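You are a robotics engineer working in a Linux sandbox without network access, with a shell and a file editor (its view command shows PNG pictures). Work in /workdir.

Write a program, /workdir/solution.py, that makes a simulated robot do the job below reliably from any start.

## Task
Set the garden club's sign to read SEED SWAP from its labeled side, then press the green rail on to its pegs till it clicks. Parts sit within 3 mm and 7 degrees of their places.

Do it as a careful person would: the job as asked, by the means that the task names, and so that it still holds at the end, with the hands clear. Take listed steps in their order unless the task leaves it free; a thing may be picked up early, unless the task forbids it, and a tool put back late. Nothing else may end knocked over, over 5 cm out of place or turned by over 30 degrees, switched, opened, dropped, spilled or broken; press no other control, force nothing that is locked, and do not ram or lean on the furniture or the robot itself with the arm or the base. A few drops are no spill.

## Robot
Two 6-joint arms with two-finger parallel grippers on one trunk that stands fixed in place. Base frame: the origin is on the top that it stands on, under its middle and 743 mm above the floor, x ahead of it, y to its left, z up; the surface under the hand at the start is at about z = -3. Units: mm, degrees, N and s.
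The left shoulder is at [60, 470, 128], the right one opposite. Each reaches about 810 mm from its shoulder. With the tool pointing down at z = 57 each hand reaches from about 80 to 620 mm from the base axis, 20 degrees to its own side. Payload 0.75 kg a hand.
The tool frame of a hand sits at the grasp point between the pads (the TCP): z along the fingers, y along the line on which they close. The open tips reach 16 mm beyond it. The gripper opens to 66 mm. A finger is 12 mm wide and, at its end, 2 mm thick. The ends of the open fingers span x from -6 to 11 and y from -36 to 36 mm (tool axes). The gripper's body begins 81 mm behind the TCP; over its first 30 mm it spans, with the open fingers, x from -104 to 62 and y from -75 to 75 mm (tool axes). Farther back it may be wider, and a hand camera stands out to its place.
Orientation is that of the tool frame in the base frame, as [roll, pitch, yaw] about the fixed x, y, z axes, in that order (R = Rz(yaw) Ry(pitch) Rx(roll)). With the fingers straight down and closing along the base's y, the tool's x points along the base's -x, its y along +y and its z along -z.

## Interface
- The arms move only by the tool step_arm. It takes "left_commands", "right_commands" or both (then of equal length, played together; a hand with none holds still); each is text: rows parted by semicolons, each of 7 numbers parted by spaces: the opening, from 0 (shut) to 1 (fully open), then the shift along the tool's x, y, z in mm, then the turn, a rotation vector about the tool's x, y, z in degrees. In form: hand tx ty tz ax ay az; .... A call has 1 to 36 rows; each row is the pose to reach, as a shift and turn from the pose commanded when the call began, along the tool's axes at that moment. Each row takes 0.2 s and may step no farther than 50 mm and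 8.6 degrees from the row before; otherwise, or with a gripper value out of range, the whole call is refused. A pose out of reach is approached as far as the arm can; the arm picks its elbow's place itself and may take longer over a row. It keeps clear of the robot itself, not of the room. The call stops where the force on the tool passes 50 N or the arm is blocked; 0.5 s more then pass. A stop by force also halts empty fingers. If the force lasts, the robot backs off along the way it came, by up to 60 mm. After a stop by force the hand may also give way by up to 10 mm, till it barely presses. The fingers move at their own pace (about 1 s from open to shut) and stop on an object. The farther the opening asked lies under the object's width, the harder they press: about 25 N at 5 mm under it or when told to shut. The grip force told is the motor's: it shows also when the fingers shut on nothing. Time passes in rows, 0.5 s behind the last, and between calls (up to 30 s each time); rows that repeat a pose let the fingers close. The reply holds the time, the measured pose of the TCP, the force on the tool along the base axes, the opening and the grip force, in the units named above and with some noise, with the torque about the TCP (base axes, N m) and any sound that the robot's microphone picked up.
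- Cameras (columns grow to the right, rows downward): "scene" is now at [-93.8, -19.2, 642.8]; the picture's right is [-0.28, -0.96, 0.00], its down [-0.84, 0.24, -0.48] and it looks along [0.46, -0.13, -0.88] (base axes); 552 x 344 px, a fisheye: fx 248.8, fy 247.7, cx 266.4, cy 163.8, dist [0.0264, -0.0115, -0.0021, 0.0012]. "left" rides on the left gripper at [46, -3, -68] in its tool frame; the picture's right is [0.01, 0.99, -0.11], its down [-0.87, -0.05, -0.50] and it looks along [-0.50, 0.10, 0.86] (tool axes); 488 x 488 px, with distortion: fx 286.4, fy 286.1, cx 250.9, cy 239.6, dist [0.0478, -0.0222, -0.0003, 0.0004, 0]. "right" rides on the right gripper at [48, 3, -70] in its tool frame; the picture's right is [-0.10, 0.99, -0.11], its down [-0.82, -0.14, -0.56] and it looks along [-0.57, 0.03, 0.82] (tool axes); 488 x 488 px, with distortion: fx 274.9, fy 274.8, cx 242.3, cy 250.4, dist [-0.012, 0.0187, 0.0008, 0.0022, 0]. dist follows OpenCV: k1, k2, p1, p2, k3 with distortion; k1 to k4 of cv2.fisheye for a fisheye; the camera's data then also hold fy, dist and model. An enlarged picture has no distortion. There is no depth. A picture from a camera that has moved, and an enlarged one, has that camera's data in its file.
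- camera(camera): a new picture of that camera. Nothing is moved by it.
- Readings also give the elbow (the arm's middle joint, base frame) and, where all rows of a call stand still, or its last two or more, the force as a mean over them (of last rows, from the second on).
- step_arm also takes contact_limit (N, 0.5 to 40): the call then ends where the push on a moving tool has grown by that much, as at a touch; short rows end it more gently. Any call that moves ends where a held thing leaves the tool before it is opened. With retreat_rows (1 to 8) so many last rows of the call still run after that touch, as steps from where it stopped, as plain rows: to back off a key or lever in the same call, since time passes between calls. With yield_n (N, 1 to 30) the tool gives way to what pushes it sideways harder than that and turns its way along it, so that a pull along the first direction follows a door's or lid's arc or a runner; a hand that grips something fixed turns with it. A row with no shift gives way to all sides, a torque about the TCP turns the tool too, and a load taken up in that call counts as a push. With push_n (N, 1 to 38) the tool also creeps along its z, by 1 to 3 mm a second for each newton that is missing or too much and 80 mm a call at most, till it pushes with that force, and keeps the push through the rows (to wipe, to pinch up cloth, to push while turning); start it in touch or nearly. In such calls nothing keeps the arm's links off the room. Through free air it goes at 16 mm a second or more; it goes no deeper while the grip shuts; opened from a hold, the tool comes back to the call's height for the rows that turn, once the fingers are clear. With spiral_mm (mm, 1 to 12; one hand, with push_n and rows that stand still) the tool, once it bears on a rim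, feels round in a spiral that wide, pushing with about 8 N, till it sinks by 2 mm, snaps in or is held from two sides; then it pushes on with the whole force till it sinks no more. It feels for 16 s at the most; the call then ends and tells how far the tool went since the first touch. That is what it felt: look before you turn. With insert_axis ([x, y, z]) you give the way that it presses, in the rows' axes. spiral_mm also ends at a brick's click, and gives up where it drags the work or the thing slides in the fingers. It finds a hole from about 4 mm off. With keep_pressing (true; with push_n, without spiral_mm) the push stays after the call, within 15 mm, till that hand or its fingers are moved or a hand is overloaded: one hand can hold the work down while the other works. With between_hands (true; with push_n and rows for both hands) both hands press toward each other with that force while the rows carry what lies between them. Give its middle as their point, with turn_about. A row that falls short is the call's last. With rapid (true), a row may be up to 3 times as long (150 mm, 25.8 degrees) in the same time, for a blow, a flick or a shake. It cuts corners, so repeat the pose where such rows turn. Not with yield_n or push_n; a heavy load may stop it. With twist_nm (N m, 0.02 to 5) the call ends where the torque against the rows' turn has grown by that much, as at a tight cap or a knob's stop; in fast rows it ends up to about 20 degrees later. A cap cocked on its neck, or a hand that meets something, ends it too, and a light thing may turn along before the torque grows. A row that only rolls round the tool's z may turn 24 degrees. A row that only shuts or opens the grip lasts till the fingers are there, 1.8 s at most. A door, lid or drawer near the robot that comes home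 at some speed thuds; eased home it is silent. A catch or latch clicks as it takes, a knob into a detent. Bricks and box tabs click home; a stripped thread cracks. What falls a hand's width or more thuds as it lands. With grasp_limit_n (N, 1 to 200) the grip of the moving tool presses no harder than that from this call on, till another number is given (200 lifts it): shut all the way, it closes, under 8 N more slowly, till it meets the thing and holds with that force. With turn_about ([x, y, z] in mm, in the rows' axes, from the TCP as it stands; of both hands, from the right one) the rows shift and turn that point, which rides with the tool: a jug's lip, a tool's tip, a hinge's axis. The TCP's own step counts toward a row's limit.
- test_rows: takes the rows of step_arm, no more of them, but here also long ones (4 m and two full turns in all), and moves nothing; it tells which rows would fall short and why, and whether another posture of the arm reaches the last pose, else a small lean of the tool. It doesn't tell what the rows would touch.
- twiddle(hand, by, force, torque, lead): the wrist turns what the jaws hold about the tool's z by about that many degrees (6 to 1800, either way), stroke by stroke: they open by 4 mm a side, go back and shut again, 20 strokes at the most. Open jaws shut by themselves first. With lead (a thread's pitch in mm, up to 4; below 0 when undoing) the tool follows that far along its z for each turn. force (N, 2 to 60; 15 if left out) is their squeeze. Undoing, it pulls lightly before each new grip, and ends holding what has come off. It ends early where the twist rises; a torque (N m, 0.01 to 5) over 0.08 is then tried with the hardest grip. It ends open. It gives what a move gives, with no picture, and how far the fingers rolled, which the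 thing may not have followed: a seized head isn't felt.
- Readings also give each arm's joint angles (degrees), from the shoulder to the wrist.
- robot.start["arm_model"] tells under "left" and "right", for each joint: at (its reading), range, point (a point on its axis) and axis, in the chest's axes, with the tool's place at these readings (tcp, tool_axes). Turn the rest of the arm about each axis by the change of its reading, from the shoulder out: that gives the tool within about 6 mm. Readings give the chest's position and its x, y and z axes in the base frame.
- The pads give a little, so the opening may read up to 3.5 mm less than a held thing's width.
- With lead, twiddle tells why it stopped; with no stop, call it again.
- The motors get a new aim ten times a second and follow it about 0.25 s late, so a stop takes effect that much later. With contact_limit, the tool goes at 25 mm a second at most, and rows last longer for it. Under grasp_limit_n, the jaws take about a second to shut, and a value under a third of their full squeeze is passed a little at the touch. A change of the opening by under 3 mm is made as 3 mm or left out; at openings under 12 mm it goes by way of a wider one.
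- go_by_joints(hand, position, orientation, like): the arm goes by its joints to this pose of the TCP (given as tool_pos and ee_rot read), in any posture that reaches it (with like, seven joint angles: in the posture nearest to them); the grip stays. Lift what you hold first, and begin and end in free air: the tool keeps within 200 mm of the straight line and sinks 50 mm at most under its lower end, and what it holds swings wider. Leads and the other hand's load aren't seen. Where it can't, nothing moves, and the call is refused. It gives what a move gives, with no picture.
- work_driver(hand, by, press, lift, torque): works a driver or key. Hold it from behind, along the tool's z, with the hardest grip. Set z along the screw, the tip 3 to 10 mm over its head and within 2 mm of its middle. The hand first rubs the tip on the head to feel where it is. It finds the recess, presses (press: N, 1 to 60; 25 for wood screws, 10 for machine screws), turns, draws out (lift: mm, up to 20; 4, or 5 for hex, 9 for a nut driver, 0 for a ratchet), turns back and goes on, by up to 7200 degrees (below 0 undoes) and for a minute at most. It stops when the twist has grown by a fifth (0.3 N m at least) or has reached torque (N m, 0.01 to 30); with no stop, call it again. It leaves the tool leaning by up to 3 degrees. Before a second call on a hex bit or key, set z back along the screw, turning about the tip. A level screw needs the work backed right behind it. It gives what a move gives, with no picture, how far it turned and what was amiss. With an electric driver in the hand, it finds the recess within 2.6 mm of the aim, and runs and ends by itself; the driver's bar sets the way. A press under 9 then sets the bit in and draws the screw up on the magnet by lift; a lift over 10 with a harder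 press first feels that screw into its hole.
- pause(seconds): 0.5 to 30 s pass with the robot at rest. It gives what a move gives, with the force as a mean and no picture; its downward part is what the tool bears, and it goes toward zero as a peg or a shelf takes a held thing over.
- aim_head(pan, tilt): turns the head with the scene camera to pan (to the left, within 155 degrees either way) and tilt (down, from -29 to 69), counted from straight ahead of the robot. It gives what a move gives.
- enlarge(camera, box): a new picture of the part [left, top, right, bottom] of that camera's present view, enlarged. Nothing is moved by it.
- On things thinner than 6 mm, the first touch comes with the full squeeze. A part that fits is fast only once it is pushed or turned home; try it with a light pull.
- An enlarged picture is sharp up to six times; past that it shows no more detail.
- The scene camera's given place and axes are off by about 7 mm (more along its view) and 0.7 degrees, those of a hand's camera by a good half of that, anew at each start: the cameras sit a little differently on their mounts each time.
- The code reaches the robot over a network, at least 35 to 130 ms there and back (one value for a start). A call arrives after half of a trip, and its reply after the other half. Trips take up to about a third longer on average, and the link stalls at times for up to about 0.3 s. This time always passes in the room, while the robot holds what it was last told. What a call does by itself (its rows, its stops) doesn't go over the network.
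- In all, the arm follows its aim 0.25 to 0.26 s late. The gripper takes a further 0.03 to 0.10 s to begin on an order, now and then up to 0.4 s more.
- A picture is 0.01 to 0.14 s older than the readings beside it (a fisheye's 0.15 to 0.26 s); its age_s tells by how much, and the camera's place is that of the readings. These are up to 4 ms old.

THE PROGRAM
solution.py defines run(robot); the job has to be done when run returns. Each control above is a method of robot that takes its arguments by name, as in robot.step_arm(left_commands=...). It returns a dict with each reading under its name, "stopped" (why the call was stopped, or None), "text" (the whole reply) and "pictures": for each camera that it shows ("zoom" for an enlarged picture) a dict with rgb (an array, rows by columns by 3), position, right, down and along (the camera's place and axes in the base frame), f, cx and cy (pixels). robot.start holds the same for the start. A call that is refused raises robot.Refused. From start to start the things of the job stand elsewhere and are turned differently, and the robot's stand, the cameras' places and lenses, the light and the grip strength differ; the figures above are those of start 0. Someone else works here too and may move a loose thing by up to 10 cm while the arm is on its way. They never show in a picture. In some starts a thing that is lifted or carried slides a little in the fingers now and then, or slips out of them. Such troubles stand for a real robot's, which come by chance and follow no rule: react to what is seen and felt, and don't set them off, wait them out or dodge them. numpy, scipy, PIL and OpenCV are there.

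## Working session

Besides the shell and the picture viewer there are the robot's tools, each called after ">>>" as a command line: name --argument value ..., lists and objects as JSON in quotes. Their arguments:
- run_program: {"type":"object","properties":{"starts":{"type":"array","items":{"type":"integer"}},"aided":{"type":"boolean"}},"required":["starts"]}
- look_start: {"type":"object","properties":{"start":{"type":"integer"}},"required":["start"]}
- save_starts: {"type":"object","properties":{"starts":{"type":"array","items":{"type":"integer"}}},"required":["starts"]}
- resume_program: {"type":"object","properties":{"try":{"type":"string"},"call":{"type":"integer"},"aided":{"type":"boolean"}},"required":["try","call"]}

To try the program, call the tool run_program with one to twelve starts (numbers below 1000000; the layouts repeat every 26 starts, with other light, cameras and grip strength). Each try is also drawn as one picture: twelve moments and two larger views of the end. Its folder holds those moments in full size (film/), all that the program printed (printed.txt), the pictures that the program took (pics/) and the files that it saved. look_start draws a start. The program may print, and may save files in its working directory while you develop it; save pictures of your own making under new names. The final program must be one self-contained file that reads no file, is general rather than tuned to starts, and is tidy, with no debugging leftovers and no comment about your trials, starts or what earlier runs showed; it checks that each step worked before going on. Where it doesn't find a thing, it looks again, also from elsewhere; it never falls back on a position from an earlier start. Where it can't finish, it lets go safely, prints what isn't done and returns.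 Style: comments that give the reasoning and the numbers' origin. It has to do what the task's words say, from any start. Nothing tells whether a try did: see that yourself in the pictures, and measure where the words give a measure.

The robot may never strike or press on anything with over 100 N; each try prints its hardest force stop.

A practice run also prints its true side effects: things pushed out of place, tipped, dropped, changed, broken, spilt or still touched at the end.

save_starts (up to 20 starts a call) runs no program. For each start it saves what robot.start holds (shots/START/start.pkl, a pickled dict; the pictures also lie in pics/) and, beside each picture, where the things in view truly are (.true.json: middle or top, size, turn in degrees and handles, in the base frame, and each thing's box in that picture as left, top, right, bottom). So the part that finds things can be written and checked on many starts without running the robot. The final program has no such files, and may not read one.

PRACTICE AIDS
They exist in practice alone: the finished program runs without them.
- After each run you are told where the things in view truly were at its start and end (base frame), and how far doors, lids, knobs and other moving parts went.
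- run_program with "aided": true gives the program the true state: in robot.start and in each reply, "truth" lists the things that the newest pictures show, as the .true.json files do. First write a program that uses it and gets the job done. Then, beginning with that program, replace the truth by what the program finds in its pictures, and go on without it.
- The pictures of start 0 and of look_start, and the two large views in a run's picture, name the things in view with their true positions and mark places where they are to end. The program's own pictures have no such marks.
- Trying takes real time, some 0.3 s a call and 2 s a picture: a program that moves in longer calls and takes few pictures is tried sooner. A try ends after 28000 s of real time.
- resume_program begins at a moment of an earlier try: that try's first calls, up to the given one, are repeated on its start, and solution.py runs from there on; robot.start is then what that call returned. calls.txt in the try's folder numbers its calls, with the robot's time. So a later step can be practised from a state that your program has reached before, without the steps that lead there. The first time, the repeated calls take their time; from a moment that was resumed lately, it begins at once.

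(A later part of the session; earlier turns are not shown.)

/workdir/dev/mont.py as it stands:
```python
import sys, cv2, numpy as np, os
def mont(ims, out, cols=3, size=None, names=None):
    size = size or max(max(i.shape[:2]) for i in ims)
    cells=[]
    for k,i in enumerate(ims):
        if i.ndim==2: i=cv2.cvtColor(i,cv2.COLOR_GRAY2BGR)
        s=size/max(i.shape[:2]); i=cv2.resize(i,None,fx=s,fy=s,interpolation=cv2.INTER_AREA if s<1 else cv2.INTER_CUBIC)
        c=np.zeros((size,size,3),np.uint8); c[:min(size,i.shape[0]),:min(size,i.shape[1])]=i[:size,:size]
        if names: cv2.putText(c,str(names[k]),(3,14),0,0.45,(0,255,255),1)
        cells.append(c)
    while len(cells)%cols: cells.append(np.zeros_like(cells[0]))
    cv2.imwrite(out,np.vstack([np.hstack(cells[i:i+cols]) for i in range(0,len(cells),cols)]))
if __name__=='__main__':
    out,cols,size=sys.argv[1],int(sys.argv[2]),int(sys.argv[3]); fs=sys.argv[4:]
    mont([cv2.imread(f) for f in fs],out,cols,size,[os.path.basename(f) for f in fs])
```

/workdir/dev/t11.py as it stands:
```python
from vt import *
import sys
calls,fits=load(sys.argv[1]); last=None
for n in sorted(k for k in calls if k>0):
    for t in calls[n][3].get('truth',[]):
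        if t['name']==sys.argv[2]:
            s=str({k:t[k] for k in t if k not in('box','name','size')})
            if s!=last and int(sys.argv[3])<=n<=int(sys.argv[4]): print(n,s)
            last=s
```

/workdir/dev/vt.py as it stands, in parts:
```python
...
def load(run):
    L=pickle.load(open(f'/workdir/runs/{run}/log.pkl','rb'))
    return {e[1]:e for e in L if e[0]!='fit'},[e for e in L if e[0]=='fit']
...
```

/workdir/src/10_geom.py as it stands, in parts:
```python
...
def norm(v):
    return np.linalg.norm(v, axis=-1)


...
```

```bash
cd /workdir; awk -F'[][]' '$2>=20 && $2<=106' runs/016_start7/printed.txt | cut -c1-150; echo; awk -F'[][]' '$2>=296 && $2<=320' runs/016_start6/printed.txt | cut -c1-250; cd dev; python3 t11.py 016_start7 "letter d tile" 25 88 | cut -c1-120
```

```text
[22] look l [-3 -0.4 5.1 0.7 0.4 -0.3] 0.96 48 x1
[24] look l [-1.3 1.2 -0.5 -0.1 0.1 -0.2] 0.95 57 x1
[26] look l [-0.4 0.4 -0.4 -0.3 0 -0.1] 0.85 52 x1
[26] pick off [0.23 1.28 0.87] [0 0.23 0.24]
[28] look l [0.1 -0.5 -0 -0.1 -0.1 0] 0.74 47 x3
[28] pick off [-0.53 -0.77 0.87] [-0.44 0.62 0.01]
[33] look l [-0.2 -8.2 0.4 -0.1 0.3 0.2] 0.93 51 x1 [-0.2 -0 0 0.1 -0.1 0] 0.99 28
[35] look l [-0.1 -0.3 -0.5 -0 0.1 0] 0.90 61 x1 [-0.1 -0.1 -0.1 -0 0 0] 0.99 28
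[35] mid [0.27 -0.52 69.43 0.09 -0.52 -0.02]
[38] look l [0.8 0.4 -1.5 0.1 1.3 -0.1] 0.93 99 x1 [-0.1 -0 0.3 0 0.1 -0.3] 0.97 52
[38] low [0.35 -1.17 4.87 1.3 -0.08 -0.53]
[41] look l [-0.4 -0.4 0.3 -0.1 -0.1 -0] 0.90 92 x1 [0 0.1 0 0.1 -0 -0.1] 0.97 61
[41] low [0.1 -0.67 6.17 1.29 -0.06 0.03]
[44] look l [-0.3 0.3 -0 0.1 0.2 -0] 0.93 93 x1 [0.3 0 -0.1 0 -0.3 0.1] 0.99 44
[44] sunk 2.5 [-0.24 -0.38 -1.51 1.62 -0.97 0.07] [-3.9 18.6 -2.7]
[44] RUB
[47] look l [-0 0 -0.1 -0 -0.3 0] 0.93 94 x1 [0.1 0.1 -0.1 0.1 -0.1 0] 1.00 45
[47] sunk 1.5 [-0.19 -0.06 -6.37 1.62 -1.29 0.32] [2.7 -13.1 2.4]
[50] look l [-0.8 -0.2 0.3 0 -0.5 0] 0.94 94 x1 [0 0 -0.1 0 -0.1 -0] 1.00 42
[50] sunk 6.5 [-0.07 0.34 -9.3 1.17 -1.67 0.33] [-3.6 15.9 -3.7]
[54] look l [-0.8 0.1 -0.2 0 -0.5 -0.1] 0.81 162 x3
[54] seated 0.48
[56] MOVE left 0 1 1 > 0 5
[58] look l [2.3 5.4 1.7 0.2 -0.9 -0] 0.94 119 x1
[60] look l [-0.2 1 -0.8 -0 -0.1 0] 0.93 129 x1
[62] look l [-0.4 0.1 -0.3 -0 0.1 0] 0.91 112 x1
[62] pick off [-0.84 0.04 -0.08] [0.04 -0.08 0]
[67] look l [-1 -4.2 2 0.3 0.2 -0] 0.95 61 x1 [0.3 0 -0 0.2 -0.1 -0.2] 1.00 29
[69] look l [0.1 0.2 -0.9 -0 -0 0.1] 0.95 73 x1 [-0 0 -0 0.1 0 0.1] 1.00 34
[69] mid [-0.37 0.44 70.91 0.09 -0.35 0.01]
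[70] TRUTH TILTED letter d tile [141.0, -22.0, 101.0] 9
[72] look l [0 0.4 -0.5 -0.1 0.5 -0.1] 0.96 119 x28 [-2.9 0.7 0.2 0.8 4 -0.3] 0.67 42
[72] low [-11.41 -1.1 45.88 0.69 8.42 -0.4]
[75] look l [-1.8 -0.2 -0.1 0.1 -0.7 -0.1] 0.97 112 x28 [-0.1 -0.5 0.1 -0.3 0.1 -0.2] 0.79 49
[75] low [-12.18 1.82 46.43 -1.63 5.21 -0.21]
[78] look l [1.4 0.2 0.6 -0.2 0.6 0.1] 0.97 125 x28 [-0.7 0.3 -0 0.5 1.3 0] 0.29 20
[78] low [-7.19 -1.1 42.17 0.71 5.41 -0.22]
[81] look l [-0.8 -0 -0.9 0.2 -0.5 -0.1] 0.97 107 x28 [0.4 -0 -0.3 0.1 0.4 0.1] 0.39 28
[81] low [-6.56 -1.2 41.94 -0.82 4.28 0.09]
[84] look l [-0.2 -0.1 0.2 -0 0.1 0.1] 1.00 120 x28 [-1 -0 -0.1 0.1 1.5 0.3] 0.44 30
[84] low [-7.48 -1.44 41.72 -0.54 5.39 0.15]
  [85] STOPPED stopped in row 9 (left hand): the force on the tool passed its limit at 50 N (the readings are from after the stop); the commanded pose
  [85] >> stops so far: 1, the hardest at 50 N
  [85] >> stopped in row 9 (left hand): the force on the tool passed its limit at 50 N (the readings are from after the stop); the commanded pose is n
  [86] >> stops so far: 1, the hardest at 50 N
  [87] >> stops so far: 1, the hardest at 50 N
  [88] >> stops so far: 1, the hardest at 50 N
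[93] warmth stand 0 -0.03 False
[93] warmth stand 1 -0.01 False
[93] warmth stand 2 -0.01 False
[93] warmth stand 3 0.01 False
[93] warmth stand 4 0.29 True
[93] warmth stand 5 -0.04 False
[93] warmth stand 6 -0.04 False
[93] warmth stand 7 -0.01 False
[93] warmth holder 0 0.03 False
[93] warmth holder 1 0.04 False
[93] warmth holder 2 0.43 True
[93] warmth holder 3 0.26 True
[93] warmth holder 4 0.25 True
[93] warmth holder 0 0.3 True
[93] warmth holder 1 0.4 True
[93] warmth holder 2 0.36 True
[93] warmth holder 3 0.5 True
[93] warmth holder 4 0.31 True
  [94] >> stops so far: 1, the hardest at 50 N
[95] look l [3.1 3.6 1.7 -0.1 -0.2 -0.1] 0.76 31 x49 [0 -0.2 -0.1 -0.3 -0 -0] 0.09 2
  [96] >> stops so far: 1, the hardest at 50 N
[97] look l [0.2 0.2 -0.8 -0 -0 -0.1] 0.77 25 x30 [-0.2 -0.5 -0 -0.5 0.1 0] 0.30 8
[97] mid [-0.61 0.29 75.51 -0.56 0.16 -0.07]
  [98] >> stops so far: 1, the hardest at 50 N
[100] look l [-0.1 0.7 -0.8 -0.6 -0.4 0.1] 0.82 39 x30 [-0.3 0.1 -0.1 -0.1 0.4 0.1] 0.38 24
[100] low [1.95 2.28 5.19 0.43 -0.2 0.28]
  [101] >> stops so far: 1, the hardest at 50 N
[101] TRUTH TILTED letter d tile [287.0, 287.0, 49.0] 19
[103] look l [-1.3 -0.1 0 -0 -1.1 -0] 0.63 39 x30 [-1.4 -0.3 -0.1 -0.4 1.4 0.5] 0.45 28
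[103] low [-1.06 -0.35 4.93 0.65 1.48 0.13]
  [104] >> stops so far: 1, the hardest at 50 N
[106] LOOK FAILED the left hand's camera doesn't find the holder where it was [0.5, 0.48, 0.5]

[298] warmth stand 0 0.34 True
[298] warmth stand 1 0.31 True
[298] warmth stand 2 0.33 True
[298] warmth stand 3 0.37 True
[298] warmth stand 4 0.33 True
[298] warmth stand 5 0.38 True
[298] warmth stand 6 0.33 True
[298] warmth stand 7 0.35 True
[298] warmth holder 0 -0.05 False
[298] warmth holder 1 0.41 True
[298] warmth holder 2 -0.01 False
[298] warmth holder 3 -0.0 False
[298] warmth holder 4 0.01 False
[298] warmth holder 0 0.02 False
[298] warmth holder 1 0.03 False
[298] warmth holder 2 0.38 True
[298] warmth holder 3 -0.0 False
[298] warmth holder 4 0.01 False
[298] rail grip right 0 1 24
[300] look r [-1.1 -0.9 -0.8 -0.2 -0.3 0.2] 1.00 17 x1
[302] look r [0.4 -0.2 0.3 0.3 -0.2 -0.1] 0.88 15 x1
[302] pick off [-0 -0.51 -34.32] [-0.04 -0.45 -0.01]
[304] look r [0.8 -1.5 0.7 -0 -0 0.1] 0.97 14 x1
[304] pick off [-0 -0.23 0.43] [0.16 0.1 -0.35]
[309] LOOK FAILED the right hand's camera doesn't find the stand where it was [0.95, 0.94, 0.94, 0.94, 0.95, 0.94, 0.95, 0.95, 0.93, 0.94, 0.94, 0.95, 0.94, 0.62, 0.95, 0.57, 0.95, 0.95, 0.53, 0.57, 0.59, 0.62]
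63 {'centre': [289.0, 232.0, 34.0], 'yaw': 91.0, 'tilt': 0, 'foot_top_z': [2.0, 65.0]}
64 {'centre': [287.0, 232.0, 52.0], 'yaw': 91.0, 'tilt': 1, 'foot_top_z': [20.0, 83.0]}
65 {'centre': [289.0, 232.0, 147.0], 'yaw': 92.0, 'tilt': 0, 'foot_top_z': [116.0, 178.0]}
66 {'centre': [138.0, -20.0, 150.0], 'yaw': 91.0, 'tilt': 0, 'foot_top_z': [119.0, 181.0]}
68 {'centre': [139.0, -16.0, 111.0], 'yaw': 91.0, 'tilt': 0, 'foot_top_z': [79.0, 142.0]}
70 {'centre': [141.0, -22.0, 101.0], 'yaw': 91.0, 'tilt': 9, 'foot_top_z': [67.0, 134.0]}
73 {'centre': [138.0, -24.0, 102.0], 'yaw': 91.0, 'tilt': 6, 'foot_top_z': [69.0, 134.0]}
76 {'centre': [141.0, -20.0, 99.0], 'yaw': 91.0, 'tilt': 15, 'foot_top_z': [64.0, 134.0]}
79 {'centre': [141.0, -20.0, 99.0], 'yaw': 91.0, 'tilt': 15, 'foot_top_z': [65.0, 134.0]}
82 {'centre': [141.0, -21.0, 99.0], 'yaw': 91.0, 'tilt': 15, 'foot_top_z': [64.0, 134.0]}
85 {'centre': [142.0, -18.0, 98.0], 'yaw': 91.0, 'tilt': 21, 'foot_top_z': [62.0, 133.0]}
86 {'centre': [142.0, -19.0, 145.0], 'yaw': 91.0, 'tilt': 22, 'foot_top_z': [109.0, 180.0]}
87 {'centre': [299.0, 501.0, 223.0], 'yaw': -179.0, 'tilt': 26, 'foot_top_z': [187.0, 259.0]}
88 {'centre': [289.0, 507.0, 239.0], 'yaw': 178.0, 'tilt': 29, 'foot_top_z': [203.0, 275.0]}
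```

```bash
cd /workdir/dev; python3 t11.py 016_start7 "letter s tile" 48 75 | grep -v "281.0" | cut -c1-120; R=../runs/016_start7; S=../runs/016_start6; python3 mont.py /tmp/m.png 3 560 $R/fit_054.jpg $R/fit_069.jpg $R/fit_071.jpg $R/fit_097.jpg $S/fit_309.jpg $(ls $S/fit_31*.jpg | head -1)
```

```text
48 {'centre': [294.0, 69.0, 34.0], 'yaw': 94.0, 'tilt': 0, 'foot_top_z': [2.0, 65.0]}
49 {'centre': [294.0, 69.0, 34.0], 'yaw': 94.0, 'tilt': 0, 'foot_top_z': [2.0, 65.0]}
50 {'centre': [294.0, 69.0, 34.0], 'yaw': 94.0, 'tilt': 0, 'foot_top_z': [2.0, 65.0]}
51 {'centre': [294.0, 69.0, 34.0], 'yaw': 94.0, 'tilt': 0, 'foot_top_z': [2.0, 65.0]}
52 {'centre': [294.0, 69.0, 34.0], 'yaw': 94.0, 'tilt': 0, 'foot_top_z': [2.0, 65.0]}
53 {'centre': [294.0, 69.0, 34.0], 'yaw': 94.0, 'tilt': 0, 'foot_top_z': [2.0, 65.0]}
54 {'centre': [294.0, 69.0, 34.0], 'yaw': 94.0, 'tilt': 0, 'foot_top_z': [2.0, 65.0]}
55 {'centre': [294.0, 69.0, 34.0], 'yaw': 94.0, 'tilt': 0, 'foot_top_z': [2.0, 65.0]}
56 {'centre': [294.0, 69.0, 34.0], 'yaw': 94.0, 'tilt': 0, 'foot_top_z': [2.0, 65.0]}
57 {'centre': [294.0, 69.0, 34.0], 'yaw': 94.0, 'tilt': 0, 'foot_top_z': [2.0, 65.0]}
58 {'centre': [294.0, 69.0, 34.0], 'yaw': 94.0, 'tilt': 0, 'foot_top_z': [2.0, 65.0]}
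59 {'centre': [294.0, 69.0, 34.0], 'yaw': 94.0, 'tilt': 0, 'foot_top_z': [2.0, 65.0]}
60 {'centre': [294.0, 69.0, 34.0], 'yaw': 94.0, 'tilt': 0, 'foot_top_z': [2.0, 65.0]}
61 {'centre': [294.0, 69.0, 34.0], 'yaw': 94.0, 'tilt': 0, 'foot_top_z': [2.0, 65.0]}
62 {'centre': [294.0, 69.0, 34.0], 'yaw': 94.0, 'tilt': 0, 'foot_top_z': [2.0, 65.0]}
63 {'centre': [294.0, 69.0, 34.0], 'yaw': 94.0, 'tilt': 0, 'foot_top_z': [2.0, 65.0]}
64 {'centre': [294.0, 69.0, 34.0], 'yaw': 94.0, 'tilt': 0, 'foot_top_z': [2.0, 65.0]}
65 {'centre': [294.0, 69.0, 34.0], 'yaw': 94.0, 'tilt': 0, 'foot_top_z': [2.0, 65.0]}
66 {'centre': [294.0, 69.0, 34.0], 'yaw': 94.0, 'tilt': 0, 'foot_top_z': [2.0, 65.0]}
67 {'centre': [294.0, 69.0, 34.0], 'yaw': 94.0, 'tilt': 0, 'foot_top_z': [2.0, 65.0]}
68 {'centre': [294.0, 69.0, 34.0], 'yaw': 94.0, 'tilt': 0, 'foot_top_z': [2.0, 65.0]}
69 {'centre': [294.0, 69.0, 34.0], 'yaw': 94.0, 'tilt': 0, 'foot_top_z': [2.0, 65.0]}
70 {'centre': [294.0, 69.0, 34.0], 'yaw': 94.0, 'tilt': 0, 'foot_top_z': [2.0, 65.0]}
71 {'centre': [294.0, 69.0, 34.0], 'yaw': 94.0, 'tilt': 0, 'foot_top_z': [2.0, 65.0]}
72 {'centre': [294.0, 69.0, 34.0], 'yaw': 94.0, 'tilt': 0, 'foot_top_z': [2.0, 65.0]}
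73 {'centre': [294.0, 69.0, 34.0], 'yaw': 94.0, 'tilt': 0, 'foot_top_z': [2.0, 65.0]}
74 {'centre': [294.0, 69.0, 34.0], 'yaw': 94.0, 'tilt': 0, 'foot_top_z': [2.0, 65.0]}
75 {'centre': [294.0, 69.0, 34.0], 'yaw': 94.0, 'tilt': 0, 'foot_top_z': [2.0, 65.0]}
```

View /tmp/m.png

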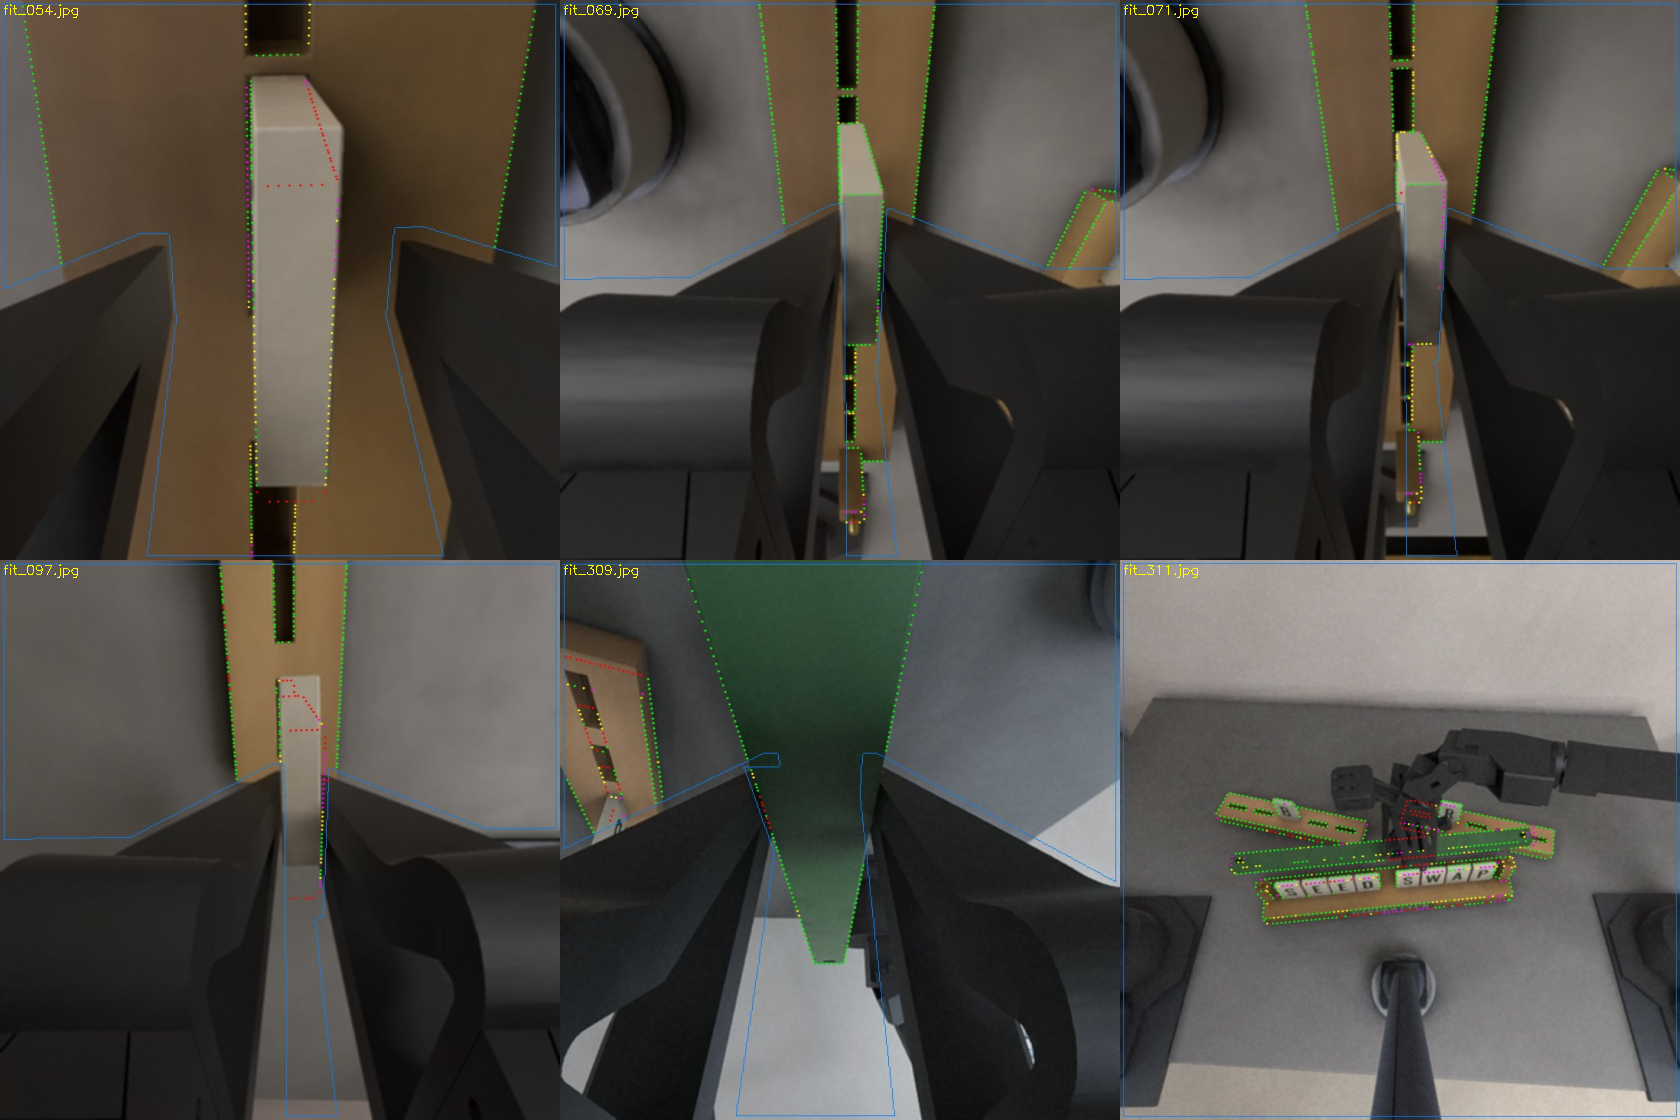

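```bash
cd /workdir/dev; cat > t22.py <<'E'
# true tilt and height of each tile just after release, with the support seen
from vt import *
import sys,re
for run in sorted(glob.glob('/workdir/runs/%s_start*'%sys.argv[1])):
    run=run.split('/')[-1]; calls,fits=load(run); out=[]; last=''
    for l in open(f'/workdir/runs/{run}/printed.txt'):
        if '] sunk' in l: last=re.findall(r'\[([^\]]*)\]',l)[1].split()
        m=re.match(r'\[(\d+)\] seated.* ([\d.]+)$',l.strip())
        if not m: continue
        n=int(m[1]); P=calls[-n][2]['after'][:3,3]
        TT=[x for k in (n,n-1) for x in calls[k][3].get('truth',[]) if 'tile' in x['name']]
        t=min(TT,key=lambda x:norm(x['centre']-P+[0,0,22]))
        out.append('%d:%s sup%s tilt%d foot%.0f (z%s p%s)'%(n,t['name'][7],m[2],t['tilt'],t['foot_top_z'][0],last[2],last[4]))
    print(run,'\n  '+'\n  '.join(' | '.join(out[i:i+3]) for i in range(0,len(out),3)))
E
python3 t22.py 016
```

```text
016_start12 
  58:a sup0.93 tilt0 foot10 (z-7.83 p0.98) | 89:s sup0.90 tilt0 foot10 (z-11.36 p-2.05) | 122:d sup0.92 tilt0 foot10 (z-10.02 p-1.08)
  152:w sup0.85 tilt0 foot10 (z-10.1 p-2.4) | 185:a sup0.86 tilt0 foot10 (z-9.58 p-2.54) | 212:p sup0.95 tilt0 foot10 (z-10.91 p-3.32)
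  247:e sup0.93 tilt0 foot10 (z-10.58 p1.35) | 280:e sup0.99 tilt0 foot10 (z-10.8 p1.96) | 318:s sup1.00 tilt0 foot10 (z-10.74 p1.79)
016_start13 
  48:a sup0.91 tilt0 foot11 (z-9.9 p1.42) | 75:d sup0.98 tilt0 foot11 (z-10.18 p2.15) | 110:p sup1.00 tilt0 foot11 (z-9.94 p-2.1)
  143:e sup0.93 tilt0 foot11 (z-9.74 p-0.34) | 172:e sup0.99 tilt0 foot11 (z-9.87 p1.95) | 201:e sup0.91 tilt0 foot11 (z-9.39 p1.99)
  231:s sup0.95 tilt0 foot11 (z-9.34 p2.66) | 263:s sup0.87 tilt0 foot11 (z-9.85 p-0.62) | 299:w sup0.99 tilt0 foot11 (z-9.54 p-1.09)
016_start14 
  51:s sup0.79 tilt0 foot13 (z-8.45 p-0.6) | 81:w sup0.86 tilt0 foot13 (z-10.36 p0.38) | 120:a sup0.66 tilt0 foot13 (z-9.54 p-0.98)
  155:e sup0.88 tilt0 foot13 (z-9.11 p-0.04) | 185:d sup0.82 tilt0 foot13 (z-10.61 p0.19) | 220:p sup0.98 tilt1 foot13 (z-10.08 p-0.52)
  252:s sup0.83 tilt0 foot13 (z-9.7 p1.85) | 283:e sup0.79 tilt0 foot13 (z-7.36 p-0.95)
016_start15 
  56:a sup0.90 tilt0 foot12 (z-10.28 p-2.26) | 89:e sup0.86 tilt0 foot12 (z-8.09 p1.19) | 126:p sup0.99 tilt0 foot12 (z-10.05 p0.43)
  160:p sup0.66 tilt1 foot12 (z-10.46 p-1) | 190:d sup0.82 tilt0 foot12 (z-9.51 p0.07) | 226:w sup0.89 tilt0 foot12 (z-9.76 p-2.31)
  258:e sup0.91 tilt0 foot12 (z-10.97 p1.76) | 288:s sup0.97 tilt1 foot12 (z-10.03 p0.9) | 315:s sup0.87 tilt0 foot12 (z-10.83 p2.23)
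016_start6 
  54:e sup0.88 tilt0 foot10 (z-9.55 p2.46) | 93:p sup0.92 tilt0 foot10 (z-8.21 p-1.01) | 128:e sup0.96 tilt1 foot10 (z-10.12 p2.02)
  166:d sup0.98 tilt0 foot10 (z-10.66 p-1.02) | 195:s sup0.93 tilt0 foot10 (z-10.77 p2.01) | 225:a sup1.00 tilt0 foot10 (z-9.49 p0.54)
  254:w sup0.98 tilt0 foot10 (z-11.22 p-0.66) | 290:s sup0.96 tilt0 foot10 (z-10.08 p-1.18)
016_start7 
  54:e sup0.48 tilt6 foot10 (z-9.3 p-1.67) | 176:d sup0.49 tilt1 foot2 (z-9.77 p-0.64) | 220:d sup1.00 tilt0 foot10 (z-11.24 p-1.28)
  259:d sup0.53 tilt5 foot10 (z-8.93 p1.64) | 286:e sup0.33 tilt6 foot10 (z-8.54 p1.69)
```

```bash
cd /workdir/dev; cat > t23.py <<'E'
# t23.py run arm lo hi : readings and the nearest tile's truth
from vt import *
import sys
calls,fits=load(sys.argv[1]); h=sys.argv[2]
for lo,hi in zip(sys.argv[3::2],sys.argv[4::2]):
  for n in range(int(lo),int(hi)+1):
    if calls[n][0]!='step_arm': continue
    r=calls[n][3]; P=np.array(r[h+'_tool_pos']); TT=[x for x in r.get('truth',[]) if 'tile' in x['name']]
    t=min(TT,key=lambda x:norm(x['centre']-P+[0,0,22])) if TT else {}
    print(n,P,np.array(r[h+'_ee_rot']),r[h+'_gripper_width'],r[h+'_wrist_force'],[t.get(k) for k in('centre','tilt','foot_top_z')])
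  print()
E
python3 t23.py 016_start7 left 39 58 250 261 277 288;  awk -F'[][]' '$2>=221 && $2<=290' ../runs/016_start7/printed.txt | grep -E "MOVE|sunk|low|RUB" | cut -c1-150
```

```text
39 [148.7 -45.   79.7] [-175.8   -3.    92.1] 6.7 [-3.1, 13.6, -3.8] [[141.0, -56.0, 60.0], 0, [29.0, 91.0]]
42 [149.  -46.   72.4] [-175.7   -3.6   92.1] 6.7 [-3.9, 18.6, -2.7] [[141.0, -57.0, 53.0], 1, [22.0, 84.0]]
45 [148.7 -46.5  67.6] [-175.6   -3.9   92.4] 6.7 [2.7, -13.1, 2.4] [[141.0, -57.0, 48.0], 1, [17.0, 80.0]]
48 [148.8 -46.4  65. ] [-175.5   -4.2   92.4] 6.7 [-3.6, 15.9, -3.7] [[141.0, -57.0, 45.0], 1, [14.0, 77.0]]
51 [148.8 -46.4  65. ] [-175.5   -4.2   92.4] 6.7 [-3.0, 16.6, -2.7] [[141.0, -57.0, 45.0], 1, [14.0, 77.0]]
52 [149.  -47.3  65.8] [-175.6   -4.    92.4] 29.6 [-2.8, 15.0, -3.3] [[141.0, -54.0, 43.0], 6, [10.0, 76.0]]
55 [148.6 -46.6 108.8] [-175.6   -4.1   91.9] 29.6 [-1.8, 11.2, -3.5] [[141.0, -54.0, 43.0], 6, [10.0, 76.0]]
56 [146.7 -37.2 168.8] [-175.6   -4.2   91.1] 29.6 [3.1, -16.3, 4.0] [[141.0, -54.0, 43.0], 6, [10.0, 76.0]]
57 [292.9 241.  171. ] [-175.6    1.1   92.7] 65.5 [5.3, -5.5, 2.2] [[289.0, 232.0, 34.0], 0, [2.0, 65.0]]

250 [291.3 500.1 256.5] [-179.5   -1.  -179.8] 29.6 [7.8, 1.3, 5.1] [[291.0, 178.0, 34.0], 0, [2.0, 65.0]]
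253 [291.3 500.1 256.5] [-179.5   -1.  -179.8] 29.6 [7.5, 1.8, 6.2] [[291.0, 178.0, 34.0], 0, [2.0, 65.0]]
256 [291.3 500.1 256.5] [-179.5   -1.  -179.8] 29.6 [8.3, 1.1, 5.5] [[291.0, 178.0, 34.0], 0, [2.0, 65.0]]
257 [291.3 500.1 256.5] [-179.5   -1.  -179.8] 29.6 [8.0, 0.5, 6.4] [[291.0, 178.0, 34.0], 0, [2.0, 65.0]]
260 [291.3 500.1 256.5] [-179.5   -1.  -179.8] 29.6 [7.7, 1.9, 6.0] [[291.0, 178.0, 34.0], 0, [2.0, 65.0]]
261 [291.3 500.1 256.5] [-179.5   -1.  -179.8] 29.6 [7.2, 1.5, 5.3] [[291.0, 178.0, 34.0], 0, [2.0, 65.0]]

277 [291.3 500.1 256.5] [-179.5   -1.  -179.8] 29.6 [7.3, 2.4, 6.7] [[291.0, 178.0, 34.0], 0, [2.0, 65.0]]
280 [291.2 500.1 256.5] [-179.5   -1.  -179.8] 29.6 [8.2, 1.4, 5.2] [[291.0, 178.0, 34.0], 0, [2.0, 65.0]]
283 [291.2 500.1 256.5] [-179.5   -1.  -179.8] 29.6 [7.0, 2.0, 5.5] [[291.0, 178.0, 34.0], 0, [2.0, 65.0]]
284 [291.2 500.1 256.5] [-179.5   -1.  -179.8] 29.6 [6.5, 1.0, 4.7] [[291.0, 178.0, 34.0], 0, [2.0, 65.0]]
287 [291.2 500.1 256.5] [-179.5   -1.  -179.8] 29.6 [7.5, 1.9, 6.0] [[291.0, 178.0, 34.0], 0, [2.0, 65.0]]
288 [291.2 500.  256.5] [-179.5   -1.  -179.8] 29.6 [7.8, 1.4, 5.0] [[291.0, 178.0, 34.0], 0, [2.0, 65.0]]

[221] MOVE right 0 0 5 > 0 3
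[246] low [-0.79 -0.57 6.23 -0.57 0.09 -0.01]
[249] low [0.62 -0.16 6.17 -0.79 -0.31 -0.17]
[252] sunk 2.5 [-0.74 0.27 -5.22 -0.4 1.5 -0.12] [-1.4 -6.2 -2.6]
[255] sunk 6.5 [-0.72 0.3 -8.93 -0.51 1.64 -0.16] [-1.2 -5.3 -2.2]
[260] MOVE right 0 0 4 > 0 2
[276] low [-0.31 -0.15 4.41 0.38 0.31 0.02]
[279] sunk 2.5 [-0.02 -0.15 -2.93 0.05 1.35 0.19] [-0.8 -2.2 2]
[282] sunk 6.5 [0.35 -0.24 -8.54 0.05 1.69 0.29] [-0.5 -2.2 1.3]
```

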